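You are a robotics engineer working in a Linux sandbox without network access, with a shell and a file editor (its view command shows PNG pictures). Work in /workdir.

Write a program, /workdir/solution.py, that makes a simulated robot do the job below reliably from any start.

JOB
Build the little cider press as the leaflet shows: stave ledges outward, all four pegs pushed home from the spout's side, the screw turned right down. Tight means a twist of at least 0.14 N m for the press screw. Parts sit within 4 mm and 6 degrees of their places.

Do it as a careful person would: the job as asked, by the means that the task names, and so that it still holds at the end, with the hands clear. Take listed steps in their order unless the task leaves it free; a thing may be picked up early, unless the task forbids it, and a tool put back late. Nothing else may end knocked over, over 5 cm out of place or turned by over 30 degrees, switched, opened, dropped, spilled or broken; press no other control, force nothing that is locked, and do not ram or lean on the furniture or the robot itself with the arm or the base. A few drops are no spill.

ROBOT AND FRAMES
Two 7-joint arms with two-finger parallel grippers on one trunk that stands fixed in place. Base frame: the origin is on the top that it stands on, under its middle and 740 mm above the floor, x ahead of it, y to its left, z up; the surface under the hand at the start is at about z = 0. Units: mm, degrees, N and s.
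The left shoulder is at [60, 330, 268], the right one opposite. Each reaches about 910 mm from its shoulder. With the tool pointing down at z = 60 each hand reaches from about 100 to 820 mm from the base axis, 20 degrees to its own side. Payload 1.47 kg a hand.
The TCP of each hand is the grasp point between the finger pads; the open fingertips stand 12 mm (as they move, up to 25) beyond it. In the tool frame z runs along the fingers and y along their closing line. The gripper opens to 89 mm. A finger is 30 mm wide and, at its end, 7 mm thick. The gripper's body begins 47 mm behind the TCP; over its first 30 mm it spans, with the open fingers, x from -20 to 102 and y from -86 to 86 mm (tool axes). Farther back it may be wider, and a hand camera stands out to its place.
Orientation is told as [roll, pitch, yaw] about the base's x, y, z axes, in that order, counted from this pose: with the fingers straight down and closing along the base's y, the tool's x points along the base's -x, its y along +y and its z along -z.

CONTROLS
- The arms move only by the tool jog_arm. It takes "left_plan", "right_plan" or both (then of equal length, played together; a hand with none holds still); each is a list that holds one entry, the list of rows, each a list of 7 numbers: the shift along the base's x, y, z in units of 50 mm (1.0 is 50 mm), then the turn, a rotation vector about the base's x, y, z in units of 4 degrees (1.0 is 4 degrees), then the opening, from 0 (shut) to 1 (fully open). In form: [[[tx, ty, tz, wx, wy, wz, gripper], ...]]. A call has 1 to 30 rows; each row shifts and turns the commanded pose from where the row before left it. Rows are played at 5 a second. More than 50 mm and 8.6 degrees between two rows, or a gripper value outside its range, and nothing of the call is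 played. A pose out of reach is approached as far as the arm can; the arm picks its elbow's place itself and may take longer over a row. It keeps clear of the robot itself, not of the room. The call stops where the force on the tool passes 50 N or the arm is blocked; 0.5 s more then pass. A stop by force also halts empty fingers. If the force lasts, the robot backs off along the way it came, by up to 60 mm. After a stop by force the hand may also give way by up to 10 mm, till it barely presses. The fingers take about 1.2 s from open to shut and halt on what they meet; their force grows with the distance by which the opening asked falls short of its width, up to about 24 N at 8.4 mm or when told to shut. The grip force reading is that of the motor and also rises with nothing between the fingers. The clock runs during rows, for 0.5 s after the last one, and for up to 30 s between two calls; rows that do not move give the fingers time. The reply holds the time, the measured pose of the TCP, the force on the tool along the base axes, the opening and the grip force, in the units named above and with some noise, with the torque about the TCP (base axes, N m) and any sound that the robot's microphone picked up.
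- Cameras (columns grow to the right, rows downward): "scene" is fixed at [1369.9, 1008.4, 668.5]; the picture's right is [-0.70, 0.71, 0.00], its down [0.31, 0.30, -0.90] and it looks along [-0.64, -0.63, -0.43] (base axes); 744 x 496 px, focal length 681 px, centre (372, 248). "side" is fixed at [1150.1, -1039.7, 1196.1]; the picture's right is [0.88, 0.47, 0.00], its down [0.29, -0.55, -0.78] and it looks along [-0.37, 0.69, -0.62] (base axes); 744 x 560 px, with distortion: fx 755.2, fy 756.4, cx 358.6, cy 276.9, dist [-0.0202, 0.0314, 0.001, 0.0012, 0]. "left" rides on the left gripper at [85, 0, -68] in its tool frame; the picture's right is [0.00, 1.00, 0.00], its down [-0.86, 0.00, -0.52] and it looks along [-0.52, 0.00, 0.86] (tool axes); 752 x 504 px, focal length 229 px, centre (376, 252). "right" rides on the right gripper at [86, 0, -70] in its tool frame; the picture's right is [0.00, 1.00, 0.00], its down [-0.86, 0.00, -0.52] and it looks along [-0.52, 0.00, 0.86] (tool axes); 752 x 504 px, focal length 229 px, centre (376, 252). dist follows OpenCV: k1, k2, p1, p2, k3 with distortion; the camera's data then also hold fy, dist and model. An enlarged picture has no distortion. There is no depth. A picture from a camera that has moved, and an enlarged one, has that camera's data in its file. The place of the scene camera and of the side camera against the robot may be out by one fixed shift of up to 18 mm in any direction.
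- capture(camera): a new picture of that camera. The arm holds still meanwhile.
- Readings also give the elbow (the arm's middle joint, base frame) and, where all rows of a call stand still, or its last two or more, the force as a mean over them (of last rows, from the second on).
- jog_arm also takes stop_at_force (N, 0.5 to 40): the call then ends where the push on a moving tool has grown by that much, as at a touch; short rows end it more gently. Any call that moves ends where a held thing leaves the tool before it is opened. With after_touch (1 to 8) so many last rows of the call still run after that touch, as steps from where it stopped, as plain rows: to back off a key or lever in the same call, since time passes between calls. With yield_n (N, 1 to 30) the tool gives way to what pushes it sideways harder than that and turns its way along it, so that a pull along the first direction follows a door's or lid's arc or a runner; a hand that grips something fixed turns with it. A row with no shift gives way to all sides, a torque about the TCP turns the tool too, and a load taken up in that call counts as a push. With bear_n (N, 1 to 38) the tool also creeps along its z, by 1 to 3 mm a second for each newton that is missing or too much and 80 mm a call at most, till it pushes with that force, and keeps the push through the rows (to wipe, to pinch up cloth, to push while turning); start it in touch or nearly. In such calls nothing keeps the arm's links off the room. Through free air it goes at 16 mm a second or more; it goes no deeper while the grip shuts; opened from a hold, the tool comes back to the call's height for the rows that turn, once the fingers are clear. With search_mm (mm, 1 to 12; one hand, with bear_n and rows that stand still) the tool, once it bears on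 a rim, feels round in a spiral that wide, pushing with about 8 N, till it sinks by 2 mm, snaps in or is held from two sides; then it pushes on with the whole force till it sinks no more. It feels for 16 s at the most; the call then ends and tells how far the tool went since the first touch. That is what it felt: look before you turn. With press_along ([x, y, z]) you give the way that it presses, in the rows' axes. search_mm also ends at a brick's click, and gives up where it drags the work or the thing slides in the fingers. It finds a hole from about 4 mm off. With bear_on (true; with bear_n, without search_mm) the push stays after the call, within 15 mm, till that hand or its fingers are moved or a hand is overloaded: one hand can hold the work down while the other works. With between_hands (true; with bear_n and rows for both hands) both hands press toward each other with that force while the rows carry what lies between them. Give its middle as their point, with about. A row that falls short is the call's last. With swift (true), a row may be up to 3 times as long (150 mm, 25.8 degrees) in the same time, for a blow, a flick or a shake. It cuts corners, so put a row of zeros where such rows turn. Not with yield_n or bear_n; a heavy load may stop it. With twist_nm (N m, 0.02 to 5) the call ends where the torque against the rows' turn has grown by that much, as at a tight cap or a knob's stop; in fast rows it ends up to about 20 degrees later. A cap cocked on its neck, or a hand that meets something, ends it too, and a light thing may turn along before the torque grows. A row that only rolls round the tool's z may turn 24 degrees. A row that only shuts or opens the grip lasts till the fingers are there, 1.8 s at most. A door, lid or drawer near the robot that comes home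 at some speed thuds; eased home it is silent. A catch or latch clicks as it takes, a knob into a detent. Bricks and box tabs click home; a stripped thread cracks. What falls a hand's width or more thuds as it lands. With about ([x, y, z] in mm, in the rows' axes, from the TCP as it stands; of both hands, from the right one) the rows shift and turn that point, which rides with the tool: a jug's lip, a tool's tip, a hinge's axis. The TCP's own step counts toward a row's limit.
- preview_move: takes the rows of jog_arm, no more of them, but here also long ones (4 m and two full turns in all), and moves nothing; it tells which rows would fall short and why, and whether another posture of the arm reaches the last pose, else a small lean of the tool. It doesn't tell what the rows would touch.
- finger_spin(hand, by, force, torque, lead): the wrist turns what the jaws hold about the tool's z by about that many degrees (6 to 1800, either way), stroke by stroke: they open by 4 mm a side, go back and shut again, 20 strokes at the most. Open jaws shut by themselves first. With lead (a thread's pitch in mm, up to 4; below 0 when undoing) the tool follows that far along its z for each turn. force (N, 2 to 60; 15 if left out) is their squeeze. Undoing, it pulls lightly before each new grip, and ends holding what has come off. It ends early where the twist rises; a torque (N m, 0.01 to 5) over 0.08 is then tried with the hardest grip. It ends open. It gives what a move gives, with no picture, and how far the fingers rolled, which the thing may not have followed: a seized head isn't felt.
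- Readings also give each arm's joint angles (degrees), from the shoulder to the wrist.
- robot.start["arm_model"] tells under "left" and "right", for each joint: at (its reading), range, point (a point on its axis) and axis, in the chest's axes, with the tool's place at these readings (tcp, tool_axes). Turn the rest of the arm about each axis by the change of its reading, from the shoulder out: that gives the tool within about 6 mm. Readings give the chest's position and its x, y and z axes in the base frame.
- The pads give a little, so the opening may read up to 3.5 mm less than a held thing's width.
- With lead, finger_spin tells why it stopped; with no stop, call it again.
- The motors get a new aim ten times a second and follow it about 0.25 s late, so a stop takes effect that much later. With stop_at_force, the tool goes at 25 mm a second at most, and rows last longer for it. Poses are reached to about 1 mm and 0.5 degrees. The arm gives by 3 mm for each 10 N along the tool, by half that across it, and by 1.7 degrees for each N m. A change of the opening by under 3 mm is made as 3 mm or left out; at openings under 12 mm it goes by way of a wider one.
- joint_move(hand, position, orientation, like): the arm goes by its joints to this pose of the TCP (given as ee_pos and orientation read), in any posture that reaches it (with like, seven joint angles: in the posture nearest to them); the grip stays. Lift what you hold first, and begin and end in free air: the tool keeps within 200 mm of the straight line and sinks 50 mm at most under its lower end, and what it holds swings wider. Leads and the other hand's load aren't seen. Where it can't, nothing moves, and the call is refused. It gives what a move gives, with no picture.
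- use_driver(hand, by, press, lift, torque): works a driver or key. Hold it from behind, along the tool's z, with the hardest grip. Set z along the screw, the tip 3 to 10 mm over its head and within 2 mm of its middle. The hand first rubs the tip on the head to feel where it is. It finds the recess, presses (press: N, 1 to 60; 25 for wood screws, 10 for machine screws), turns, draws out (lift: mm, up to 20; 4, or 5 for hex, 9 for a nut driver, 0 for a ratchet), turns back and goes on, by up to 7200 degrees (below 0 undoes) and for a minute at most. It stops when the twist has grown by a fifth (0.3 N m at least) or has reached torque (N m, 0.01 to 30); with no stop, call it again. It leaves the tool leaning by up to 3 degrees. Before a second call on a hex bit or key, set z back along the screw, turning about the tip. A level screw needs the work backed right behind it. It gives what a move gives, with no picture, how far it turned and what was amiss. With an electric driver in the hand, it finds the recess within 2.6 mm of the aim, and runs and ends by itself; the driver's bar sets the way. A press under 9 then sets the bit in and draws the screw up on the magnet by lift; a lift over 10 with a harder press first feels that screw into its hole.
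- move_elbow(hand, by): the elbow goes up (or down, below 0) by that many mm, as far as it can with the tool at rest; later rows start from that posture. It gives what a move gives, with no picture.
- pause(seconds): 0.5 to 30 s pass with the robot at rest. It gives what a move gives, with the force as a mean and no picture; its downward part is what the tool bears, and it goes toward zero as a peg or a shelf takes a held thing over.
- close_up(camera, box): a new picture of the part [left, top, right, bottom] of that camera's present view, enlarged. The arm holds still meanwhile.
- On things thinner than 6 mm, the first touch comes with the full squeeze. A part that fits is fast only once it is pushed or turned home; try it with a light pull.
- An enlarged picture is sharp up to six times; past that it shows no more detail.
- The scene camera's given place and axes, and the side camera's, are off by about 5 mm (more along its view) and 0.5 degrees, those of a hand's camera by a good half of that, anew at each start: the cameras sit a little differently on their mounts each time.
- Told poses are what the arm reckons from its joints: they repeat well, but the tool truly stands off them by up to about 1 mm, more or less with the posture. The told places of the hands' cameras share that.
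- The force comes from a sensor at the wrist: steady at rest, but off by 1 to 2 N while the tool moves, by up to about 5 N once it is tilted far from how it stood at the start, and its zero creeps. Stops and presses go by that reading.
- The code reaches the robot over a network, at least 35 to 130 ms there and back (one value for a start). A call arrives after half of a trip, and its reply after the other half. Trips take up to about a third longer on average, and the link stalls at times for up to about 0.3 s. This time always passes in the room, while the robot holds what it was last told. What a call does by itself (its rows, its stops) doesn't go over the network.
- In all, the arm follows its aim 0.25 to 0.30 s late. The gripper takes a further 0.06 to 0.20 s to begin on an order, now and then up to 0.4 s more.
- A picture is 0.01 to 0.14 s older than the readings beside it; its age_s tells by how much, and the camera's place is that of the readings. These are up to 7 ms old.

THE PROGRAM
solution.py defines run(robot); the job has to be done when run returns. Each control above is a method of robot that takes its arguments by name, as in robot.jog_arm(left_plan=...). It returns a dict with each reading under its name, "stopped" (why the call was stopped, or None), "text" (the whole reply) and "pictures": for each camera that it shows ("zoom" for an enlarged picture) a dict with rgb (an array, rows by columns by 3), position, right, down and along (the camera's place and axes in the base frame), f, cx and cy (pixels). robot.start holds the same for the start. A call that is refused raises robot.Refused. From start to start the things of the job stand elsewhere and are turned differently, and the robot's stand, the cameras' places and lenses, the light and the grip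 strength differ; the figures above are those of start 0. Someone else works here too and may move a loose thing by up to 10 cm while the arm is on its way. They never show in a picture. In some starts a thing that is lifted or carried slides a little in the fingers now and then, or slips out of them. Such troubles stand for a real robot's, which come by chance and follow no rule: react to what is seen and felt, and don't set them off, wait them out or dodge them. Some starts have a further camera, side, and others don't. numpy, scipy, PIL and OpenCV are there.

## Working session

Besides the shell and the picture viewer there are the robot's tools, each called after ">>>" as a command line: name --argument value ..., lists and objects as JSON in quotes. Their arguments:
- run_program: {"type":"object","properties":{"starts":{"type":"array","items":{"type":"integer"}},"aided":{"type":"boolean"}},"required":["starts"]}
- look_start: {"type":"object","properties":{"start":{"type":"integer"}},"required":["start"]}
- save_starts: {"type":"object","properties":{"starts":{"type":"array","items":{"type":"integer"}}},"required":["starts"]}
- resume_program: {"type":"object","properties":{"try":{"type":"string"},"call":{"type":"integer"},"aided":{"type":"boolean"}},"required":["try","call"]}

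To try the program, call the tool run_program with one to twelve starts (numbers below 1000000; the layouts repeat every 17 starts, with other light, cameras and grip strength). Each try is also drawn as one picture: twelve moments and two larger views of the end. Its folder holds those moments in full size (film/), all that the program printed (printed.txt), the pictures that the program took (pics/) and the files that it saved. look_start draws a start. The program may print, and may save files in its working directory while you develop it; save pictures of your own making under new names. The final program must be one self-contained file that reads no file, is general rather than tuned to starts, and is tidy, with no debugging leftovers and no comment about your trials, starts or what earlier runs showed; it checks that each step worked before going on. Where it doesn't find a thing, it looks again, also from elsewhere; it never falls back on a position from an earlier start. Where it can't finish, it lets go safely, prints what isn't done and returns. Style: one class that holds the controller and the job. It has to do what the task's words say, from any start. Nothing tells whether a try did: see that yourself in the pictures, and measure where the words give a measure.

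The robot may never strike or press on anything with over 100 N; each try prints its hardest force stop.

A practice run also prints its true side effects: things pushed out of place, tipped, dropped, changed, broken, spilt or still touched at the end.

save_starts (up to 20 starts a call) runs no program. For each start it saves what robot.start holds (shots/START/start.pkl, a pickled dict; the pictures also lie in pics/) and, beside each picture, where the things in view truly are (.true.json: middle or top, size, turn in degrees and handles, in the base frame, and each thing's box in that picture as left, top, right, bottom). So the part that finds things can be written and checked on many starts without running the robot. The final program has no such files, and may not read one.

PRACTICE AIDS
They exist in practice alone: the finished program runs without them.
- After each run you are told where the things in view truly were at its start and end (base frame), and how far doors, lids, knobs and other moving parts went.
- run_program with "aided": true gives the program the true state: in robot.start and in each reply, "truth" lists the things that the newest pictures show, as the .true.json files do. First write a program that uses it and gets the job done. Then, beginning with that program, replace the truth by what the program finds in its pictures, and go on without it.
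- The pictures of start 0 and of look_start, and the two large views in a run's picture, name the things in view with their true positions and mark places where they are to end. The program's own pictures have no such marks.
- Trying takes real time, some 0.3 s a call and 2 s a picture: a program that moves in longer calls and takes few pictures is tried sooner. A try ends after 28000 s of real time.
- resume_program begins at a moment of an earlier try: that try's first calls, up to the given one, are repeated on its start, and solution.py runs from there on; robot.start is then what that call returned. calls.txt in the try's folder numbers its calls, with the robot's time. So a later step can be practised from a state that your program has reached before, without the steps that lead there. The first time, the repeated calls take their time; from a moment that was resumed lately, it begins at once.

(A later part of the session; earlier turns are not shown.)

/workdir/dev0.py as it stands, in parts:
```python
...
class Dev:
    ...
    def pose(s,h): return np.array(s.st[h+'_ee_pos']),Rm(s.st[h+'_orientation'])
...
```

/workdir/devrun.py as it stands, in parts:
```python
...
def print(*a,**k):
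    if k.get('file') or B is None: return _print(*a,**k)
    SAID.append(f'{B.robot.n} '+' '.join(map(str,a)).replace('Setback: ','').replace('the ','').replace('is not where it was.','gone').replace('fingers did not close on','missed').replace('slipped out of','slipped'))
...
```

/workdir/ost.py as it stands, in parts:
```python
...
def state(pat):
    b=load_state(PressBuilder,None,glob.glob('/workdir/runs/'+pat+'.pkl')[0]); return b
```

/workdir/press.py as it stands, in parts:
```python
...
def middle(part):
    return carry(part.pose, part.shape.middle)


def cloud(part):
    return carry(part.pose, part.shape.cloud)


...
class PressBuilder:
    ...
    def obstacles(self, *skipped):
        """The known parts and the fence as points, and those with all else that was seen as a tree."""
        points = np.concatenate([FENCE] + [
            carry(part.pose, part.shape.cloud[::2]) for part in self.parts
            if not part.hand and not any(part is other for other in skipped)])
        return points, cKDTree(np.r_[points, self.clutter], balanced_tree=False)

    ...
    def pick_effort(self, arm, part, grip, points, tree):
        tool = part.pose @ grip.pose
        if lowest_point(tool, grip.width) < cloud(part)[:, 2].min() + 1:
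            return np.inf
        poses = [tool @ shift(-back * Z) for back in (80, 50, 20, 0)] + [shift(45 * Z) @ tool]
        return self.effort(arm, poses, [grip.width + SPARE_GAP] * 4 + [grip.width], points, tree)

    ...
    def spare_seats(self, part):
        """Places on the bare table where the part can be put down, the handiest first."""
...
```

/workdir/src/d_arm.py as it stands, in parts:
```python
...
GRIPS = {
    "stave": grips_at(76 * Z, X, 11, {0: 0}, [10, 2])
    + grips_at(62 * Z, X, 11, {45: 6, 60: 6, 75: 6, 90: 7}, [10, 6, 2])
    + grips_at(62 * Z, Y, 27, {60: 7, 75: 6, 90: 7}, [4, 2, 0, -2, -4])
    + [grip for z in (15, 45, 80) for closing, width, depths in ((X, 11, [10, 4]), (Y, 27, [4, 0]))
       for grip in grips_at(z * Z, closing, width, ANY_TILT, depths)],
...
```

```bash
cd /workdir && cat src/c_finding.py; cat show.py tmp/sc.py | head -60
```

```text
# ----------------------------------------------------------------------- finding parts

def level_scan(scan):
    """Shifts a scan made with an uncorrected camera so that the table lies at z = 0."""
    heights = scan.points[..., 2][scan.sure]
    counts, bounds = np.histogram(heights, np.arange(-15, 16))
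    table = bounds[ndimage.gaussian_filter1d(counts * 1.0, 1.5).argmax()] + 0.5
    scan.points = scan.points - table * Z
    return -table


def tone_mask(scan, tone):
    """Where the picture has the colour of a dark or a light part, and is no drawing on the leaflet."""
    table = np.median(scan.colours[scan.sure & (abs(scan.points[..., 2]) < 4)], axis=0)
    ratio = np.log((scan.colours + 8) / (table + 8))
    brightness, redness = ratio[..., :2].mean(-1), ratio[..., 0] - ratio[..., 1]
    paper = (ratio[..., 2] > np.maximum(ratio[..., 0] + 0.35, 0.4)) & (scan.points[..., 2] > 18)
    wanted = cv2.blur(np.float32(paper), (41, 41)) < 0.25
    if tone == "dark":
        return wanted & ((brightness < -0.95) | ((brightness < -0.6) & (redness > -0.05)))
    if tone == "light":
        return wanted & (brightness > -0.8) & (abs(redness) < 0.17)
    return wanted


def edge_maps(scan, bins=8):
    """Per direction, how near each pixel of the scan is to a clear edge that runs that way."""
    image = np.log(np.float32(scan.view.image) + 15)
    dx, dy = cv2.Sobel(image, -1, 1, 0, scale=0.25), cv2.Sobel(image, -1, 0, 1, scale=0.25)
    maps = []
    for angle in np.arange(bins) * np.pi / bins:
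        across = np.linalg.norm(dy * np.cos(angle) - dx * np.sin(angle), axis=2)
        along = np.linalg.norm(dx * np.cos(angle) + dy * np.sin(angle), axis=2)
        clear = cv2.GaussianBlur(np.maximum(across - 1.5 * along, 0), (0, 0), 0.8)
        near = cv2.GaussianBlur(cv2.dilate(clear / (clear + 0.12), np.ones((2, 2))), (0, 0), 1.3)
        maps.append(cv2.resize(near, scan.sure.shape[::-1], interpolation=cv2.INTER_AREA))
    return np.float32(maps)


def make_scan(views):
    """A stereo scan with its edge maps, where it shows something new, and how high parts may rest."""
    scan = stereo(views)
    scan.edges, scan.new, scan.ceiling = edge_maps(scan), np.ones(scan.sure.shape, bool), 75
    for view in views:
        view.image = np.uint8(view.image + 0.5)
    return scan


def likeness(scan, wanted, shape, poses, count):
    """How well many poses of a shape agree with a scan's depths, colours and edges."""
    eye, (height, width) = scan.view.pose[:3, 3], scan.sure.shape
    rotations, places = poses[:, :3, :3], poses[:, :3, 3]
    lens = np.diag([0.5, 0.5, 1]) @ scan.view.lens @ scan.view.pose[:3, :3].T
    to_image = np.float32(lens @ rotations).transpose(0, 2, 1)
    origin = np.float32((places - eye) @ lens.T)[:, None]
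    towards_eye = np.float32(unit(np.einsum("nd,ndk->nk", eye - places, rotations) - shape.middle))
    depths = np.float32(np.where(scan.sure, (scan.points - eye) @ lens[2], np.nan))

    def look_up(points):
        seen = np.float32(points) @ to_image + origin
        pixels = seen[..., :2] / seen[..., 2:]
        column, row = np.int32(pixels + 0.25).transpose(2, 0, 1)
        inside = (column > 0) & (column < width) & (row > 0) & (row < height)
        row, column = row * inside, column * inside
        return pixels, (row, column), inside, depths[row, column] - seen[..., 2]

    rng = np.random.default_rng(1)
    some = rng.permutation(len(shape.skin))[:count]
    _, where, inside, behind = look_up(shape.skin[some])
    facing = np.maximum(towards_eye @ np.float32(shape.skin_normals[some]).T, 0)
    closeness = 1 / (1 + (behind / 7) ** 2)
    agrees = np.nan_to_num(np.where(behind < 0, closeness, 1.6 * closeness - 0.6), nan=0.25)
    agrees = np.where(wanted[where], agrees, np.minimum(agrees, 0) - 0.3 * ~(behind < -8))
    skin = (agrees * facing * inside).sum(1) / facing.sum(1)

    some = np.concatenate([visible_edges(shape, shape.middle + 400 * direction)
                           for direction in towards_eye[rng.choice(len(poses), 5)]])
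    some = rng.permutation(np.unique(some))[:count]
    pixels, where, inside, behind = look_up(shape.points[some])
    along = look_up(shape.points[some] + shape.tangents[some])[0] - pixels
    direction = np.int32(np.arctan2(along[..., 1], along[..., 0]) * 8 / np.pi + 16.5) % 8
    facing = np.einsum("nd,mkd->knm", towards_eye, np.float32(shape.normals[some]))
    shown = np.where(shape.smooth[some], abs(facing.mean(0)) < 0.3, facing.max(0) > 0.1)
    found = scan.edges[(direction, *where)] * np.nan_to_num(1 / (1 + (behind / 15) ** 2), nan=0.3)
    return skin + 2 * (found * shown * inside).sum(1) / (shown.sum(1) + 3)


def distinct(poses, scores, shape, limit, share=1):
    """The best poses; at most share of them, turned differently, lie at one place."""
    order = np.argsort(-scores)
    middles = poses[:, :3, 3] + poses[:, :3, :3] @ shape.middle
    crowd, kept = np.zeros(len(poses)), []
    while len(order) and len(kept) < limit:
        kept.append(order[0])
        near = order[np.linalg.norm(middles[order] - middles[order[0]], axis=1) < 12]
        alike = np.linalg.norm(poses[near, :3, :3] - poses[order[0], :3, :3], axis=(1, 2)) < 0.15
        crowd[near] += 1 + share * alike
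        order = order[crowd[order] < share]
    return poses[kept], scores[kept]


def propose(scan, name, wanted, rest, only_new, rng, limit):
    """Likely poses of a part in one way of resting, by a random search that narrows down."""
    shape, lookalikes = KINDS[name].shape, KINDS[name].lookalikes
    anchors = scan.points[wanted & scan.sure & (scan.new | (not only_new)) & (scan.points[..., 2] > 6)]
    if len(anchors) < 20:
        return []
    tops = shape.skin[shape.skin_normals @ rest[2, :3] > 0.45]
    poses = np.tile(rest, (40000, 1, 1))
    poses[:, :3, :3] = Rotation.from_rotvec(rng.uniform(0, 7, (len(poses), 1)) * Z).as_matrix() @ rest[:3, :3]
    poses[:, :3, 3] = (rng.choice(anchors, len(poses))
                       - np.einsum("nij,nj->ni", poses[:, :3, :3], rng.choice(tops, len(poses))))
    underside = poses[:, 2, 3] + (shape.cloud @ rest[2, :3]).min()
    poses = poses[(underside > -8) & (underside < scan.ceiling)]
    if len(poses) < 20:
        return []
    scores = np.concatenate([likeness(scan, wanted, shape, poses[k:k + 5000], 50) for k in range(0, len(poses), 5000)])
    levers = np.maximum((shape.cloud @ rest[:3, :3].T).std(0), 3)
    tipping = 0.5 if rest[2, 2] < 0.99 else KINDS[name].lean / 8
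    sway = np.array([tipping, tipping, 1]) / np.hypot(levers[:2].max(), [levers[2], levers[2], levers[:2].min()])
    swaps = np.array([np.eye(4)] * (2 * len(lookalikes) + 1) + [t for t in lookalikes if t[2, 2] > 0])
    for chains, spread in ((12, 7), (10, 6), (8, 4), (6, 4), (4, 3), (3, 2), (2, 2), (2, 1.2), (1, 0.8)):
        best, _ = distinct(poses, scores, shape, chains * limit, (chains + 1) // 2)
        tries = 240 // chains
        poses = np.repeat(best, tries, axis=0) @ rng.choice(swaps, len(best) * tries)
        sizes = spread * rng.uniform(0.1, 1.2, (len(poses), 1))
        middles = poses[:, :3, 3] + poses[:, :3, :3] @ shape.middle
        middles += rng.normal(size=middles.shape) * sizes * [1, 1, 0.5]
        turns = Rotation.from_rotvec(rng.normal(size=middles.shape) * sizes * sway).as_matrix()
        poses[:, :3, :3] = turns @ poses[:, :3, :3]
        poses[:, :3, 3] = middles - poses[:, :3, :3] @ shape.middle
        poses[::tries] = best
        scores = likeness(scan, wanted, shape, poses, 400 // min(chains, 3))
        winners = scores.reshape(-1, tries).argmax(1) + np.arange(0, len(scores), tries)
        poses, scores = poses[winners], scores[winners]
    return list(zip(*distinct(poses, scores, shape, limit)))


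def unexplained(scan, parts, margin=3.5):
    """Where the scan shows something other than the given parts."""
    result = np.ones(scan.sure.shape, bool)
    for part in parts:
        near = np.linalg.norm(scan.points - middle(part), axis=-1) < part.shape.radius + 2 * margin
        result[near] &= depth_inside(part.shape, carry(inverse(part.pose), scan.points[near])) < -margin
    return result


def overlap(part, other):
    """Whether the part would pass through the other, even if it lay a little higher."""
    if np.linalg.norm(middle(part) - middle(other)) > part.shape.radius + other.shape.radius:
        return False
    sunk = lambda a, b: (depth_inside(a.shape, carry(inverse(a.pose) @ b.pose, b.shape.skin[::5])) > -0.5).mean()
    return all(max(sunk(trial, other), sunk(other, trial)) > 0.12
               for trial in (part, changed(part, pose=shift(3 * Z) @ part.pose)))


def slack_of(part, size=1.0):
    """How far a first guess of the part's pose may be out; round parts are not spun."""
    tilt = KINDS[part.name].lean if abs(part.pose[2, 2]) > 0.995 else 4
    return size * np.array([3, 3, 3, tilt, tilt, 0 if part.name in ("peg", "plate") else 6])


def best_of(part, poses, slack, views, others, reaches):
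    """Fits the part from each of the poses and keeps the best; returns its support."""
    others = [other for other in others if other is not part]
    rivals = [changed(part, pose=pose) for pose in poses]
    for rival in rivals:
        fit(views, [([rival], slack)], reaches, others)
    best = max(rivals, key=lambda rival: evidence(rival, views, others))
    part.pose = best.pose
    return support(best, views, others)


def fit_fallen_stave(stave, views, others):
    """Finds which way round a fallen stave lies, and returns its support.

    Its ends must show and its faces be plain, unlike the table's seams and the slotted rack.
    """
    poses = [stave.pose @ flip @ shift(z * Z)
             for flip in [np.eye(4), *KINDS["stave"].lookalikes] for z in range(-15, 16, 5)]
    seen = best_of(stave, poses, slack_of(stave, 0.7), views, others, (2, 1.5, 1, 0.7, 0.5, 0.3))
    across = abs(stave.shape.tangents[:, 2]) < 0.5
    ends = changed(stave.shape, **{field: getattr(stave.shape, field)[across]
                                   for field in ("points", "tangents", "normals", "smooth")})
    return min(seen, support(changed(stave, shape=ends), views, others) + 0.2) - mottling(stave, views, others)


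def best_lookalike(part, views, others, reaches=(1.5, 1, 0.7, 0.5)):
    """Gives the part the best of the poses that look alike, and returns its support."""
    others = [other for other in others if other is not part]
    if part.name == "stave" and part.pose[2, 2] < 0.9:
        return fit_fallen_stave(part, views, others)
    poses = [part.pose @ t for t in KINDS[part.name].lookalikes]
    poses = [pose for pose in poses if pose[2, 2] > -0.95 or part.pose[2, 2] < -0.95]
    poses.sort(key=lambda pose: -evidence(make_part(part.name, pose), views, others))
    return best_of(part, [part.pose] + poses[:2], slack_of(part, 0.5), views, others, reaches)


def measure(part, views, others, rng):
    """Fits a part from near its pose, and from poses around that if the fit is poor; returns its support."""
    reaches, start = (3, 2, 1.5, 1, 0.7, 0.5, 0.4), part.pose
    best_of(part, [shift(z * Z) @ start for z in (0, -4, -8, 4)], slack_of(part), views, others, reaches)
    best_of(part, [part.pose, start], slack_of(part) * [0.5, 0.5, 0.1, 1, 1, 0.1], views, others, reaches)
    seen = best_lookalike(part, views, others, (1, 0.7, 0.5, 0.3))
    if seen > 0.62:
        return seen
    poses = [shift(rng.uniform(-5, 5, 3)) @ turn(rng.uniform(-1200, 1200) / part.shape.radius ** 1.2 * Z, middle(part))
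             @ start for _ in range(20)]
    best_of(part, [part.pose, *poses], slack_of(part), views, others, reaches)
    return best_lookalike(part, views, others, (1, 0.7, 0.5, 0.3))


def measure_slide(part, views, others, tools):
    """Fits a held part that may have slid down, or turned, while the tool had either of two poses."""
    then, now = (tool[2, :3] * [-1, 0, -1] for tool in tools)
    slides = np.unique([np.round(a * then + b * now) for a in range(7) for b in range(7 - a)], axis=0)
    slack, best = np.r_[np.maximum(abs(then), abs(now)) + [0.15, 0.2, 0.15], 0.15, 0.2, 0.15], -1
    for widest, stride, every, enough in ((0, 2.5, 1, 0.58), (4, 2.5, 1, 0.52), (24, 2.5, 2, 0.52),
                                          (4, 6, 1, 0.52), (72, 2.5, 3, 0)):
        poses = [shift(stride * slide) @ turn(angle * Y, PADS) @ part.gripped
                 for angle in range(-widest, widest + 1, 4) for slide in slides[::every]]
        rival, wider = changed(part), [1 + widest / 4, 1, 1 + widest / 24, 1, 8 if widest else 1, 1]
        seen = best_of(rival, poses, slack * wider, views, others, (3, 2, 1.5, 1, 0.7, 0.5))
        if seen > best + 0.06:
            part.pose, best = rival.pose, seen
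        if support(part, views[:1], others) > enough:
            break
    fit(views[:1], [([part], [0.3, 0.5, 0, 0.15, 0.2, 0.15])], (1, 0.7, 0.5, 0.4, 0.3), others)


def covers(part, other):
    """Whether some of the part lies over the other."""
    upper, lower = (carry(p.pose, p.shape.cloud[::3]) for p in (part, other))
    distances, nearest = cKDTree(lower[:, :2]).query(upper[:, :2], distance_upper_bound=2)
    over = np.isfinite(distances)
    return over.sum() > 8 and np.median(upper[over, 2] - lower[nearest[over], 2]) > 0


def find(scans, name, count, known, rng, doubts=()):
    """Up to count parts of a kind that the scans show besides the known parts.

    Later rounds also try fallen poses and old clutter, and ask for less support. doubts lists
    places where a closer look showed no part; a find there needs more.
    """
    found, checked = [], []
    views = [view for scan in scans for view in scan.views]
    for fallen, only_new, needed in ((False, True, 0.5), (True, True, 0.5), (False, False, 0.46), (True, False, 0.39)):
        candidates, lack = [], count - len(found)
        for scan in scans:
            wanted = tone_mask(scan, KINDS[name].tone) & unexplained(scan, known + found)
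            for rest in KINDS[name].rests + fallen * KINDS[name].fallen:
                candidates += propose(scan, name, wanted, rest, only_new, rng, lack + 2)
        for pose, score in sorted(candidates, key=lambda c: -c[1])[:3 * lack + 3]:
            part = make_part(name, pose)
            if score > 0.7 and not any(overlap(part, other) for other in known + found):
                fit(views, [([part], slack_of(part))], (3, 2, 1.5, 1, 0.7, 0.5), known + found)
                if support(part, views, known + found) > 0.3 and cloud(part)[:, 2].min() > -6:
                    doubt = 0.08 * sum(np.linalg.norm(middle(part) - place) < 25 for place in doubts)
                    checked.append((best_lookalike(part, views, known + found) - doubt, score, part))
        for seen, _, part in sorted(checked, key=lambda c: -c[0] - 0.2 * c[1]):
            if len(found) < count and seen > needed and not any(overlap(part, other) for other in known + found):
                found.append(part)
        if len(found) == count:
            break
    return found
from tools import *
from press import *
import sys
ims=[]
for f in sys.argv[1:]:
    V,P,O=loadfit(f); ims+=[overlay(V[-1],P,O)]
montage(ims,3 if len(ims)>4 else 2,'tmp/m1.png',.58 if len(ims)>4 else .7)
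"""./p tmp/sc.py 'RUN/fitNNNN_scan' ... : first views of scans, with the known parts drawn"""
import sys,tools,glob,pickle,cv2,numpy as np
from press import *
ims=[]
for a in sys.argv[1:]:
    f=glob.glob('runs/'+a+'*')[0]; V,(P,O)=pickle.load(open(f,'rb')); v=V[0]
    im=cv2.imdecode(v['image'],1); im=(255*(im/255.)**.75).astype(np.uint8); cv2.putText(im,a[4:],(5,20),0,.6,(255,255,255),2); ims.append(im)
tools.montage(ims,2,'tmp/m1.png')
```

```bash
cd /workdir && ./lh 041_start189 150 420 150 | grep -v "^[0-9]* #  " | head -70; ls runs/041_start189 | grep inspect | tr '\n' ' '
```

```text
161 # inspect stave ([531.4, -235.7, 10.4], [-3.1, -0.1, -0.0]) right grip ([0.0, 0.0, 91.0], [90.0, 0.0, 180.0]) 11
173 # put stave right cost 1.0 [3]
185 # inspect stave ([609.8, -140.7, 11.3], [-3.5, 0.1, -0.1]) right grip ([0.0, 0.0, 91.0], [90.0, 0.0, 180.0]) 11
197 # put stave right cost 0.7 [5]
200 # EXC the stave slipped out of the right hand
211 # 212 survey_again [ 610. -140.  297.] new [('stave', ([601.4, -141.4, 29.0], [-48.3, -48.2, 15.3]), np.float64(0.66))] missing {} 91
211 # inspect stave ([535.1, -185.8, 10.7], [-3.8, -0.2, -0.1]) right grip ([0.0, 0.0, 91.0], [90.0, 0.0, 180.0]) 11
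222 # put stave right cost 0.7 [5]
234 # inspect stave ([613.4, -91.0, 11.8], [-4.6, -0.2, 0.1]) right grip ([0.0, 0.0, 91.0], [90.0, 0.0, 180.0]) 11
246 # put stave right cost 1.0 [6]
258 # 260 aside stave
258 # inspect stave ([601.4, -141.4, 29.0], [-48.3, -48.2, 15.3]) right grip ([14.8, 0.0, 29.8], [180.0, -45.0, 180.0]) 27
270 # put stave right cost 10.0 ([550.0, -350.0, 0.0], [90.0, 0.0, 0.0])
280 # inspect stave ([550.1, -349.6, -0.5], [90.3, -0.2, -0.1]) left grip ([18.1, 0.0, 72.5], [180.0, -60.0, 180.0]) 27
294 # put stave left cost 10.8 [9]
306 # inspect stave ([537.2, -136.3, 5.9], [-0.3, -0.1, 0.3]) left grip ([0.0, 0.0, 91.0], [90.0, 0.0, 180.0]) 11
313 # EXC the stave is not where it was
327 # 328 survey_again [ 536. -137.   42.] new [] missing {'stave': 1} 99
338 # 339 survey_again [ 520. -130.    0.] new [] missing {'stave': 2} 135
349 # 350 survey_again [542. -86.  62.] new [] missing {'stave': 2} 170
360 # 361 survey_again [ 700. -120.    0.] new [('stave', ([534.2, -135.6, -1.0], [-4.0, 0.3, 0.2]), np.float64(0.61)), ('stave', ([539.0, -85.5, -1.8
360 # inspect stave ([616.7, -40.8, 10.5], [-3.9, 0.0, 0.1]) left grip ([0.0, 0.0, 91.0], [90.0, 0.0, 180.0]) 11
373 # put stave left cost 3.7 [7]
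385 # inspect stave ([539.0, -85.5, -1.8], [-4.0, -0.8, 0.3]) left grip ([0.0, 0.0, 91.0], [90.0, 0.0, 180.0]) 11
391 # EXC the stave is not where it was
403 # 404 survey_again [537. -86.  48.] new [] missing {'stave': 2} 78
416 # 417 survey_again [ 534. -136.   46.] new [] missing {'stave': 2} 108
fit0120_inspect.pkl fit0144_inspect.pkl fit0168_inspect.pkl fit0192_inspect.pkl fit0217_inspect.pkl fit0241_inspect.pkl fit0265_inspect.pkl fit0289_inspect.pkl fit0314_inspect.pkl fit0368_inspect.pkl fit0392_inspect.pkl fit0446_inspect.pkl fit0470_inspect.pkl fit0512_inspect.pkl fit0782_inspect.pkl 
```

```bash
cd /workdir && ./p show.py '041_start189/fit0314_inspect*' '041_start189/fit0392_inspect*' '041_start189/fit0446_inspect*' '041_start189/fit0368_inspect*'; ./lh 041_start189 306 316 220 | head; ./lh 041_start189 417 520 170 | grep -v "^[0-9]* #  " | head -30
```

```text
306 #  sits True short 0.5
306 # inspect stave ([537.2, -136.3, 5.9], [-0.3, -0.1, 0.3]) left grip ([0.0, 0.0, 91.0], [90.0, 0.0, 180.0]) 11
313 #  fit inspect stave [ -1.06  -0.03 -11.66   0.07  -0.07  -2.25] s0.40/0.46
313 # EXC the stave is not where it was
427 # 428 survey_again [ 520. -130.    0.] new [] missing {'stave': 2} 82
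438 # 439 survey_again [ 700. -120.    0.] new [('stave', ([533.4, -135.5, 9.3], [-3.8, -0.2, 0.2]), np.float64(0.57)), ('stave', ([511.5, -68.6, 12.9], [-4.9, 14.1, 9.1]
438 # inspect stave ([544.8, -35.5, 9.6], [-3.4, -0.2, 0.3]) left grip ([0.0, 0.0, 91.0], [90.0, 0.0, 180.0]) 11
451 # put stave left cost 4.0 [8]
463 # inspect stave ([533.4, -135.5, 9.3], [-3.8, -0.2, 0.2]) left grip ([0.0, 0.0, 91.0], [-90.0, 0.0, 180.0]) 11
469 # EXC the stave is not where it was
482 # 483 survey_again [ 533. -138.   57.] new [] missing {'stave': 1} 99
493 # 494 survey_again [ 520. -130.    0.] new [] missing {'stave': 1} 96
504 # 505 survey_again [ 700. -120.    0.] new [('stave', ([534.7, -135.7, -0.5], [-4.2, 0.0, 0.3]), np.float64(0.63))] missing {} 71
504 # inspect stave ([511.0, -69.4, 13.0], [-4.2, 14.2, 8.8]) left grip ([0.0, 14.8, 94.8], [-90.0, -45.0, 180.0]) 11
511 # EXC the stave is not where it was
```

View /workdir/tmp/m1.png

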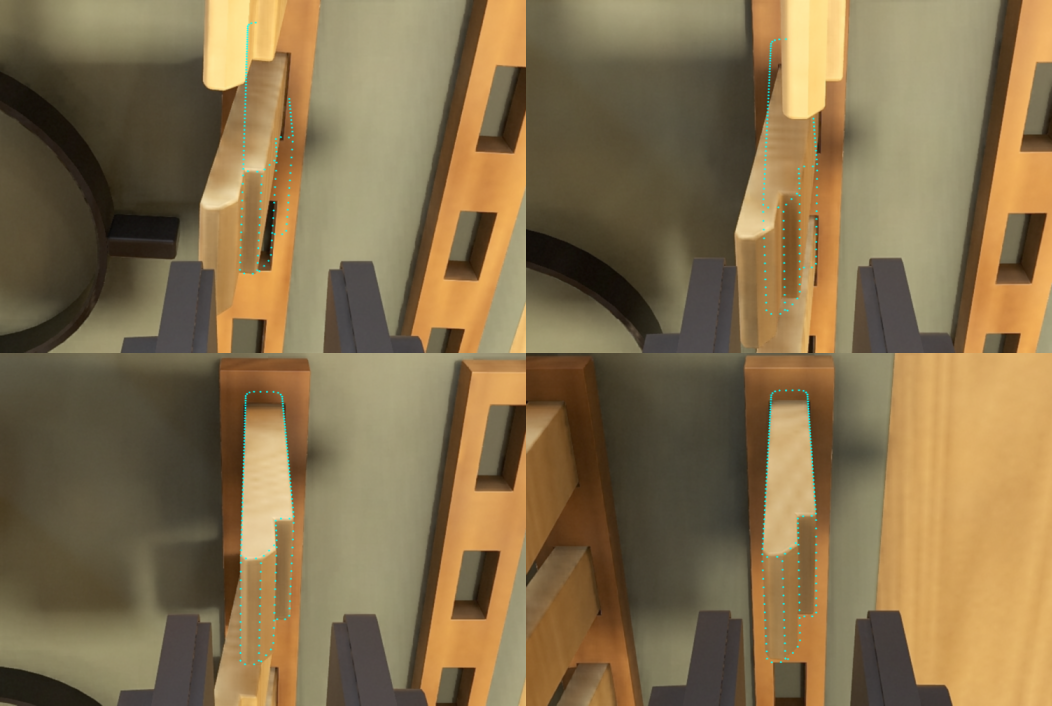

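```bash
cd /workdir && sed -n '/^def make_kind/,$p' src/a_geometry.py | head -70; grep -n "lean" src/*.py | head -20; ./lh 041_start202 150 330 190 | grep -v "^[0-9]* #  " | head -30; ls runs/041_start202 | grep inspect | tr '\n' ' '
```

```text
src/a_geometry.py:235:def kind(shape, tone, rests, fallen, aside, lean, twins, lookalikes):
src/a_geometry.py:239:    may be put down. lean tells how far it may be off plumb when it stands. twins are the turns
src/a_geometry.py:244:                           lean=lean, twins=turns([0 * Z, *twins], shape.middle * Z),
src/c_finding.py:121:    tipping = 0.5 if rest[2, 2] < 0.99 else KINDS[name].lean / 8
src/c_finding.py:161:    tilt = KINDS[part.name].lean if abs(part.pose[2, 2]) > 0.995 else 4
153 # EXC the stave slipped out of the right hand
164 # 165 survey_again [580. -79. 284.] new [('stave', ([592.0, -28.0, 44.5], [-104.1, 14.5, -111.6]), np.float64(0.47))] missing {} 82
164 # inspect stave ([529.2, -214.8, 12.4], [2.1, 0.0, -0.4]) right grip ([0.0, 0.0, 91.0], [90.0, 0.0, 180.0]) 11
175 # put stave right cost 0.5 [4]
187 # inspect stave ([598.2, -112.5, 11.1], [0.6, 0.3, 0.2]) right grip ([0.0, 0.0, 91.0], [90.0, 0.0, 180.0]) 11
199 # put stave right cost 0.8 [6]
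211 # 213 aside stave
211 # inspect stave ([595.3, -13.1, 12.1], [0.2, -0.0, 0.2]) right grip ([0.0, 0.0, 91.0], [90.0, 0.0, 180.0]) 11
223 # put stave right cost 2.7 ([610.0, 70.0, 0.0], [0.0, 0.0, 0.0])
233 # inspect stave ([610.8, 69.6, 0.5], [-0.1, 0.1, -0.0]) right grip ([0.0, 0.0, 91.0], [-90.0, 0.0, 180.0]) 11
244 # put stave right cost 1.1 [3]
256 # 258 aside stave
256 # EXC the stave cannot be gripped
268 # 269 survey_again [636. -35.  27.] new [('stave', ([592.7, -30.7, 41.6], [-100.1, 2.8, -107.6]), np.float64(0.61))] missing {} 58
268 # inspect stave ([527.9, -164.5, 11.3], [1.5, 0.0, 0.2]) right grip ([0.0, 0.0, 91.0], [90.0, 0.0, 180.0]) 11
279 # put stave right cost 1.0 [5]
291 # inspect stave ([598.3, -62.0, 11.6], [8.6, -0.1, 0.4]) left grip ([0.0, 0.0, 91.0], [90.0, 0.0, 180.0]) 11
299 # EXC the stave is not where it was
310 # 311 survey_again [594. -63.  58.] new [] missing {'stave': 1} 136
323 # 324 survey_again [ 520. -130.    0.] new [('stave', ([602.7, -60.8, 19.1], [1.4, 0.1, 1.0]), np.float64(0.48))] missing {} 130
323 # inspect stave ([526.6, -114.6, 10.3], [0.3, 0.1, 0.2]) left grip ([0.0, 0.0, 91.0], [90.0, 0.0, 180.0]) 11
fit0120_inspect.pkl fit0144_inspect.pkl fit0170_inspect.pkl fit0194_inspect.pkl fit0218_inspect.pkl fit0239_inspect.pkl fit0274_inspect.pkl fit0300_inspect.pkl fit0331_inspect.pkl fit0356_inspect.pkl fit0380_inspect.pkl fit0415_inspect.pkl 
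```

```bash
cd /workdir && sed -n 228,286p src/a_geometry.py; ./p show.py '041_start202/fit0300_inspect*' '041_start202/fit0415_inspect*' '041_start202/fit0380_inspect*' '041_start202/fit0218_inspect*'; ./lh 041_start202 331 460 190 | grep -v "^[0-9]* #  " | head -30
```

```text
              lathe([(4, -104), (5.7, -102), (5.7, -57)], 24)]
    for side in (-1, 1):
        for profile in ([(5, 12), (5, 37.5)], [(5, 37.5), (7.5, 40), (7.5, 46), (4, 49)]):
            solids.append(lathe([(r, side * x) for r, x in profile], 24, 0) - 11 * Z)
    return make_shape(solids, step=2.0)


def kind(shape, tone, rests, fallen, aside, lean, twins, lookalikes):
    """A kind of part and its colour.

    rests, fallen and aside list turns: how it usually rests, how else it may lie, and how it
    may be put down. lean tells how far it may be off plumb when it stands. twins are the turns
    that leave it the same, lookalikes those that nearly do.
    """
    turns = lambda rotvecs, about=(0, 0, 0): [turn(rotvec, about) for rotvec in rotvecs]
    return SimpleNamespace(shape=shape, tone=tone, rests=turns(rests), fallen=turns(fallen), aside=turns(aside),
                           lean=lean, twins=turns([0 * Z, *twins], shape.middle * Z),
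                           lookalikes=turns(lookalikes, shape.middle * Z))


def spins(step, end=360):
    return [angle * Z for angle in range(step, end, step)]


STANDING, ON_FACE, ON_BACK, ON_SIDE = 0 * Z, 90 * Y, -90 * Y, 90 * X
LEANING = [angle * axis for angle in (30, 60) for axis in (X, Y)]
ROLLED = [turn_between(np.eye(4), turn(ON_FACE) @ turn(angle * Z)) for angle in (22, 68)]
KINDS = {
    "bed": kind(bed_shape(), "any", [STANDING], [], [], 0.05, [], spins(36)),
    "plate": kind(plate_shape(), "any", [STANDING], [20 * Y, 108 * Y], [STANDING], 1, spins(15), []),
    "beam": kind(beam_shape(), "light", [STANDING], [ON_SIDE, 20 * Y, 20 * X], [STANDING], 4, spins(180), []),
    "upright": kind(upright_shape(), "light", [STANDING, ON_FACE, ON_SIDE, 68 * Y, 68 * X], LEANING + ROLLED,
                    [ON_SIDE, -ON_SIDE, ON_FACE, ON_BACK], 0.2, [180 * X, 180 * Y, 180 * Z], [90 * Z]),
    "stave": kind(stave_shape(), "light", [STANDING], [ON_FACE, ON_BACK, ON_SIDE, *LEANING, ROLLED[0]],
                  [STANDING, ON_FACE, ON_BACK], 0.2, [], [180 * X, 180 * Y, 180 * Z]),
    "hoop": kind(hoop_shape(), "dark", [STANDING], [20 * X, 20 * Y], [STANDING], 1, spins(180),
                 spins(6, 180) + [3 * Z, -3 * Z]),
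    "screw": kind(screw_shape(), "dark", [STANDING], [ON_SIDE, 60 * X], [ON_SIDE, -ON_SIDE], 0.5, spins(180), []),
    "peg": kind(peg_shape(), "dark", [ON_FACE], [60 * Y, 120 * Y], [ON_FACE], 1, [], []),
}


def make_part(name, pose, shape=None):
    """A part; in a hand, its pose now and when it was gripped are given in that tool's frame."""
    return SimpleNamespace(name=name, shape=shape or KINDS[name].shape, pose=pose, hand=None,
                           gripped=None, source=None, seat=None, home=False, misses=[])


def changed(thing, **changes):
    """A copy of a part or a grip with some of its fields changed."""
    return SimpleNamespace(**{**vars(thing), **changes})


def middle(part):
    return carry(part.pose, part.shape.middle)


def cloud(part):
    return carry(part.pose, part.shape.cloud)
336 # put stave left cost 3.5 [8]
348 # inspect stave ([525.6, -64.2, 9.5], [0.9, -0.1, 0.1]) left grip ([0.0, 0.0, 91.0], [-90.0, 0.0, 180.0]) 11
361 # put stave left cost 0.8 [0]
373 # inspect stave ([523.7, -13.8, 10.0], [1.5, 0.0, 0.4]) left grip ([0.0, 0.0, 91.0], [90.0, 0.0, 180.0]) 11
385 # put stave left cost 1.0 [7]
397 # 399 aside stave
397 # EXC the stave cannot be gripped
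409 # 410 survey_again [639. -39.  27.] new [('stave', ([592.9, -32.9, 43.1], [-98.2, -4.3, -107.7]), np.float64(0.63))] missing {} 37
409 # inspect stave ([602.7, -60.9, 18.3], [1.9, 0.1, 1.0]) left grip ([0.0, 0.0, 91.0], [-90.0, 0.0, 180.0]) 11
414 # EXC the stave is not where it was
425 # 426 survey_again [603. -63.  65.] new [] missing {'stave': 1} 60
436 # 437 survey_again [ 700. -120.    0.] new [] missing {'stave': 1} 89
449 # 450 survey_again [ 520. -130.    0.] new [] missing {'stave': 1} 72
460 # 461 survey_again [700. 130.   0.] new [] missing {'stave': 1} 110
```

View /workdir/tmp/m1.png

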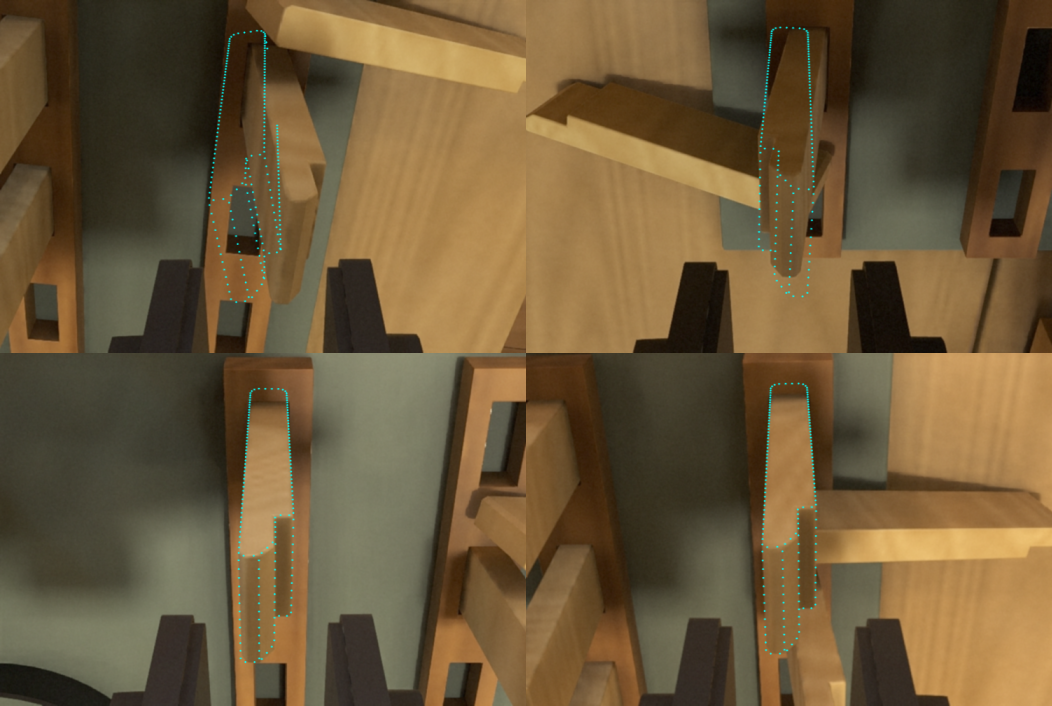

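```bash
cd /workdir && sed -n '/^def gripper_boxes/,$p' src/d_arm.py | head -175; cat ost.py; ls runs/041_start202 | grep state | tr '\n' ' '
```

```text
def gripper_boxes(gap):
    """Rows of (lower corner, upper corner) in the tool frame, for the side where y is positive."""
    return np.r_[FINGER_BOXES + np.tile([0, gap / 2, fingertip(gap)], 2), BODY_BOXES]


def gripper_part(hand, gap):
    """The gripper without its camera, as a part that can hide others."""
    planes = [np.r_[np.c_[np.eye(3), -corners[3:]], np.c_[-np.eye(3), corners[:3]]] * [1, side, 1, 1]
              for corners in gripper_boxes(gap)[:-2] for side in (1, -1)]
    shape = SimpleNamespace(planes=planes, middle=0 * Z, radius=np.inf)
    return changed(make_part("gripper", np.eye(4), shape), hand=hand)


def fingers_part(hand, gap):
    """The ends of the fingers, as a part whose edges can be fitted."""
    solids = [box(*corners[[0, 3, 1, 4, 2, 5]]) * [1, side, 1]
              for corners in gripper_boxes(gap)[:2] for side in (1, -1)]
    return changed(make_part("fingers", np.eye(4), make_shape(solids)), hand=hand)


def lowest_point(tool, gap):
    """The height of the gripper's lowest corner."""
    boxes, up = gripper_boxes(gap), tool[2, :3] * [1, -np.sign(tool[2, 1]), 1]
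    return tool[2, 3] + np.minimum(boxes[:, :3] * up, boxes[:, 3:] * up).sum(1).min()


def gripper_clearance(tool, gap, points, rank=0, enough=40.0):
    """The distance from the gripper to the nearest point, or to the nearest but rank."""
    own = (points - tool[:3, 3]) @ tool[:3, :3]
    own[:, 1] = abs(own[:, 1])
    own = own[(abs(own - [25, 0, -102]) < np.array([86, 97, 128]) + enough).all(1)]
    if len(own) <= rank:
        return enough
    boxes = gripper_boxes(gap)[:, None]
    beyond = np.maximum(boxes[..., :3] - own, own - boxes[..., 3:])
    distances = (np.linalg.norm(beyond.clip(0), axis=2) + beyond.max(2).clip(None, 0)).min(0)
    return min(np.partition(distances, rank)[rank], enough)


def skeleton(arm, angles):
    """Points along the arm: six each in the upper arm, forearm, wrist, hand and gripper."""
    tool, points, _ = joints_at(arm, angles)
    corners = np.r_[points[2:5], carry(tool, np.outer([-247, -190, -30], Z))]
    return np.linspace(corners[:-1], corners[1:], 6, axis=1).reshape(-1, 3)


def body_around(arm, other, park):
    """A tree of points in the middle of the arms' stands, of the mast and of the parked other arm."""
    stands = [np.linspace(a.points[1] * [1, 1, 0], a.points[1], 10) for a in (arm, other)]
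    mast = np.linspace([-70, 0, 0], [-70, 0, 700], 24)
    return cKDTree(np.concatenate([*stands, mast, skeleton(other, postures(other, [park])[0])]))


def shoulder_clearance(arm, angles, tree):
    """The distance from the housing beside the shoulder to the points in the tree."""
    _, joints, axes = joints_at(arm, angles)
    balls = joints[1] + np.sign(arm.axes[0, 2]) * SHOULDER_BALLS[:, :2] @ axes[1:3]
    return (tree.query(balls, distance_upper_bound=100)[0] - SHOULDER_BALLS[:, 2]).min()


def link_clearance(arm, angles, tree):
    """The distance from the arm's links to the table, the points in the tree and the robot's body."""
    if shoulder_clearance(arm, angles, tree) < 0:
        return -LINK_RADIUS
    points = skeleton(arm, angles)
    return min(tree.query(points[:-6], distance_upper_bound=120)[0].min(), points[:-6, 2].min(),
               arm.body.query(points[6:])[0].min() - BODY_RADIUS) - LINK_RADIUS


def rows_through(start, poses, gap, step, sweep=8.0):
    """Rows for jog_arm that lead through the poses, at most step mm and sweep degrees each."""
    rows = []
    for end in poses:
        way, angle = end[:3, 3] - start[:3, 3], turn_between(start, end)
        count = int(np.ceil(max(np.linalg.norm(way) / step, np.linalg.norm(angle) / sweep, 0.5)))
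        rows += [np.r_[way / 50 / count, angle / 4 / count, gap / FULL_GAP].tolist()] * count
        start = end
    return rows


# ------------------------------------------------------------ the hand cameras' mounts

def move_camera(arm, motion):
    """Corrects the mount by a motion in the tool frame."""
    arm.mount = inverse(arm.camera) @ motion @ arm.camera @ arm.mount


def mount_on_fingers(arm, fingers, views):
    """Shifts the camera so that the fingers show where they are."""
    for farther in (0, -5, 5):
        poses = [shift([k - farther, y, k + farther]) for k in range(-9, 10, 3) for y in range(-14, 15, 2)]
        if best_of(fingers, poses, [4, 4, 4, 0, 0, 0], views[::2], [], (3, 2, 1.5, 1, 0.7, 0.5)) > 0.62:
            return move_camera(arm, inverse(fingers.pose))


def mount_on_bed(arm, bed, views):
    """Fits the mount and the bed's place together; returns the bed's support."""
    trials = []
    for offset in (0 * Z, 5 * Z, -5 * Z, 4 * X, -4 * X, 4 * Y, -4 * Y):
        trial = changed(bed)
        remount(views, arm.mount @ shift(offset))
        fit(views, [([trial], [5, 5, 0, 0, 0, 3])], (4, 3, 3, 2, 1.5, 1, 0.7, 0.5, 0.4, 0.3),
            cameras=[(views, [3, 3, 3, 0.4, 0.4, 0.4])])
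        trials.append((support(trial, views), trial.pose, inverse(views[0].told) @ views[0].pose))
        if trials[-1][0] > 0.68:
            break
    seen, bed.pose, arm.mount = max(trials, key=lambda trial: trial[0])
    return seen


def centre_on_fingers(arm, fingers, views, bed_distance=230):
    """Swings the camera about where it saw the bed, until the fingers show to either side of the tool's axis."""
    remount(views, arm.mount)
    if best_of(fingers, [shift(y * Y) for y in range(-3, 4)], [1, 2, 1, 0, 0, 0], views, [],
               (1.5, 1, 0.7, 0.5, 0.4, 0.3)) > 0.6:
        move_camera(arm, turn(-np.degrees(fingers.pose[1, 3] / (bed_distance - PADS[2])) * X, bed_distance * Z))


# ------------------------------------------------------------------------------- grips

def grips_at(point, closing, width, tilts, depths, cost=0.0):
    """Grips on a point of a part, from above its top and tilted about the closing line.

    tilts maps angles to their costs; a depth is how far the fingertips pass the point, and the
    first is the best. A grip's pose is the tool's, in the part's frame; it may fall short by spare.
    """
    grips = []
    for side, (tilt, tilt_cost), depth in itertools.product((1, -1), tilts.items(), depths):
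        for towards in {tilt, -tilt}:
            z = turn(towards * closing)[:3, :3] @ -Z
            pose = shift(point + (depth - fingertip(width)) * z)
            pose[:3, :3] = np.transpose([np.cross(side * closing, z), side * closing, z])
            grips.append(SimpleNamespace(pose=pose, width=width, spare=depth - min(depths),
                                         cost=cost + tilt_cost + 0.4 * abs(depth - depths[0])))
    return grips


def grip_cost(grip, misses):
    """What a grip costs after the given ones have failed; it grows fast for those at the same spot."""
    nearby = [miss for miss in misses if np.linalg.norm(carry(grip.pose, PADS) - carry(miss, PADS)) < 12
              and abs(grip.pose[:3, 1] @ miss[:3, 1]) > 0.7]
    return grip.cost + 4 * len(nearby) ** 2 + 3 * sum(close(grip.pose, miss, 5, 8) for miss in nearby)


def round_grips(point, width, tilts, depths, cost=0.0):
    return [grip for angle in range(0, 180, 15)
            for grip in grips_at(point, level(angle), width, tilts, depths, cost)]


LAST_RESORT = 16
ANY_TILT = {45: 9, 60: 9, 75: 9, 90: 9, 110: 10, 135: 11, 180: 11}
GRIPS = {
    "stave": grips_at(76 * Z, X, 11, {0: 0}, [10, 2])
    + grips_at(62 * Z, X, 11, {45: 6, 60: 6, 75: 6, 90: 7}, [10, 6, 2])
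    + grips_at(62 * Z, Y, 27, {60: 7, 75: 6, 90: 7}, [4, 2, 0, -2, -4])
    + [grip for z in (15, 45, 80) for closing, width, depths in ((X, 11, [10, 4]), (Y, 27, [4, 0]))
       for grip in grips_at(z * Z, closing, width, ANY_TILT, depths)],
    "hoop": [grip for y in (-77, 77) for grip in grips_at(y * Y + 8 * Z, X, 8, {0: 0, 20: 3}, [6, 3, 0])]
    + [grip for a in range(0, 360, 30) for grip in grips_at(58 * level(a) + 8 * Z, level(a), 4, {0: 9}, [6, 2])],
    "plate": round_grips(88 * Z, 30, {0: 0, 30: 4}, [14])
    + round_grips(80 * Z, 30, {45: 6, 60: 7, 90: 8}, [12, 6]),
    "upright": [grip for closing, width in ((Y, 30), (X, 36)) for grip in
                grips_at(162 * Z, closing, width, {0: 0}, [6], 0.2 * (width - 30))
                + grips_at(150 * Z, closing, width, {30: 4, 45: 4.5, 60: 5}, [8, 4, 0])
                + grips_at(120 * Z, closing, width, {60: 6, 75: 6, 90: 6}, [12, 8, 4], 1)
                + grips_at(101 * Z, closing, width, {50: 8, 75: 6, 90: 5}, [12, 8, 4])],
    "beam": [grip for x in (0, -12, 12) for grip in
             grips_at(x * X + 15 * Z, Y, 48, {0: 0, 20: 3}, [9, 4], 0.3 * abs(x))],
    "screw": [grip for angle in (75, 105) for grip in grips_at(-11 * Z, level(angle), 24, {0: 0}, [9, 5])]
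    + grips_at(-11 * Z, Y, 24, {0: 3, 45: 6, 60: 7}, [9, 5])
    + grips_at(-40 * Z, X, 13, {75: 8, 90: 8}, [7, 5, 3]),
    "peg": grips_at(-15.5 * Z, Y, 16, {90: 0, 100: 0.5, 105: 0.7, 110: 1, 120: 3}, [6, 4, 2.5])
    + grips_at(-10 * Z, Y, 16, {90: LAST_RESORT, 100: LAST_RESORT}, [0, -1.5])
    + grips_at(-10 * Z, Y, 16, {0: 8, 45: 8}, [8, 4])
    + [grip for z in (20, 42) for grip in grips_at(z * Z, Y, 8.6, ANY_TILT, [5, 3], (z - 20) / 5)]
"""offline access to saved states"""
import glob,pickle
src=open('/workdir/press.py').read()+open('/workdir/dev.py').read()
exec(src)
def state(pat):
    b=load_state(PressBuilder,None,glob.glob('/workdir/runs/'+pat+'.pkl')[0]); return b
state115.pkl state139.pkl state154.pkl state165.pkl state189.pkl state213.pkl state234.pkl state258.pkl state269.pkl state293.pkl state300.pkl state324.pkl state350.pkl state375.pkl state399.pkl state410.pkl state415.pkl state555.pkl state684.pkl state815.pkl 
```

```bash
cd /workdir && cat dev.py | head -120; tail -3 src/d_arm.py; cat > tmp/t1.py <<'E'
from ost import *
b=state('041_start202/state399')
for p in b.parts:
    if not p.seat and p.name=='stave': print(p.name,middle(p).round(),p.pose[:3,:3].round(2).tolist(),cloud(p)[:,2].min().round(1))
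p=[p for p in b.parts if not p.seat and p.name=='stave' and p.pose[2,2]<.9][0]
pts,tree=b.obstacles(p)
for arm in b.arms.values():
    ok=[(g,b.pick_effort(arm,p,g,pts,tree)) for g in GRIPS['stave']]
    ok=[(g,c) for g,c in ok if np.isfinite(c)]
    print(arm.hand,len(ok))
    for g,c in ok[:12]: print('  ',g.pose[:3,3].round(),g.pose[:3,2].round(2),g.width,round(c,1),(p.pose@g.pose)[:3,2].round(2))
print(len(b.spare_seats(p)))
E
./p tmp/t1.py
```

```text
# ---- development harness (appended to the program)
import pickle, os, sys, traceback, time, json, copy
import warnings; warnings.simplefilter('ignore')
np.set_printoptions(precision=2,suppress=True,linewidth=200)
CFG=json.load(open('/workdir/cfg.json'))
def eul(T): return np.round(T[:3,3],1).tolist(),np.round(Rotation.from_matrix(T[:3,:3]).as_euler('ZYX',degrees=True),1).tolist()
def dif(A,B):
    D=inverse(A)@B; return np.r_[D[:3,3],Rotation.from_matrix(D[:3,:3]).as_rotvec(degrees=True)].round(2)
class Counted:
    def __init__(s,r,n=0): s.r=r; s.n=n; s.start=r.start; s.Refused=r.Refused; s.log=open('log.txt','a'); s.tag=''
    def __getattr__(s,k):
        def f(**kw):
            s.n+=1
            try: out=getattr(s.r,k)(**kw)
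            except s.Refused as e: s.n-=1; print(s.n,k,'REFUSED',e,{a:np.round(v,1).tolist() for a,v in kw.items() if a in('position','orientation','like')},file=s.log,flush=True); raise
            h=kw.get('hand') or ('left' if 'left_plan' in kw else 'right')
            if 'clock' in out and h+'_ee_pos' in out:
                ex=[l[:170] for l in out['text'].split('\n') if not l.startswith(('left_','right_','clock','chest','left joints','right joints','stops so far'))]
                print(s.n,k[:5],h[0],out['clock'],out[h+'_ee_pos'],out[h+'_orientation'],'F',out.get(h+'_mean force',out[h+'_ft_force']),'T',out[h+'_ft_torque'],'g',out[h+'_finger_gap'],ex or '',file=s.log,flush=True)
            return out
        return f
SEATS=[s for v in STEPS.values() for s in v]
def say(b,*a): print(b.robot.n,*a); print('#',*a,file=b.robot.log,flush=True)
def save_state(b,tag):
    st={k:v for k,v in b.__dict__.items() if k not in('robot','parts','reading')}; st['scene']=SimpleNamespace(**{**vars(b.scene),'raw':None,'image':np.zeros((*b.scene.image.shape[:2],0))})
    st['parts']=[{**p.__dict__,'shape':None,'seat':next((i for i,s in enumerate(SEATS) if s is p.seat),None)} for p in b.parts]
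    st['reading']={k:v for k,v in b.reading.items() if k!='pictures'}; st['n']=b.robot.n
    pickle.dump(st,open(f'state{b.robot.n}.pkl','wb')); print('#state',b.robot.n,tag,file=b.robot.log,flush=True)
def load_state(cls,robot,path):
    st=pickle.load(open(path,'rb')); b=cls.__new__(cls); n=st.pop('n'); b.felt=np.zeros((0,3)); b.unsearched=[]; b.doubts=[]; b.surveyed=True; b.setbacks=0; b.most_home=0; b.__dict__.update(st); b.robot=Counted(robot,n) if robot else None
    b.parts=[SimpleNamespace(**{"source":None,"home":p['seat'] is not None,'misses':[],**p,'shape':KINDS[p['name']].shape,'seat':None if p['seat'] is None else SEATS[p['seat']]}) for p in st['parts']]
    for a,o in itertools.permutations(b.arms.values()): a.body=body_around(a,o,PARKS[o.hand]); a.shunned=getattr(a,'shunned',[])
    for p in b.parts:
        if getattr(p,'gripped',None) is None: p.gripped=p.pose
        if p.seat and not p.seat.short: p.pose=b.seated(p.seat)
    return b
_fit=fit; FITS=[]
def keep(b,views,parts,tag):
    """store views and the state for offline study"""
    V=[{**v.__dict__,'image':cv2.imencode('.png',v.raw)[1],'raw':None} for v in views]
    pickle.dump((V,parts),open(f'fit{b.robot.n:04d}_{tag}.pkl','wb'))
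_mv=make_view
def make_view(picture,*a,**k):
    v=_mv(picture,*a,**k); v.raw=np.asarray(picture['rgb'],np.uint8); return v
def pack(p): return (p.name,p.pose.copy() if p.name!='gripper' else 2*p.shape.planes[0][4,3],p.hand)
class Dev(PressBuilder):
    pass
exec(open('/workdir/devrun.py').read())
       for y in (0, -8, 8) for grip in grips_at(17 * X + y * Y, X, 74, {0: 11}, [3, 1.5], abs(y) / 8)],
}
GRIPS["upright"] += [changed(grip, pose=turn(180 * X, 101 * Z) @ grip.pose) for grip in GRIPS["upright"]]
stave [603. -62.  67.] [[1.0, -0.03, 0.0], [0.03, 1.0, -0.02], [-0.0, 0.02, 1.0]] 18.8Traceback (most recent call last):
  File "/workdir/tmp/t1.py", line 5, in <module>
    p=[p for p in b.parts if not p.seat and p.name=='stave' and p.pose[2,2]<.9][0]
      ~~~~~~~~~~~~~~~~~~~~~~~~~~~~~~~~~~~~~~~~~~~~~~~~~~~~~~~~~~~~~~~~~~~~~~~~~^^^
IndexError: list index out of range
```

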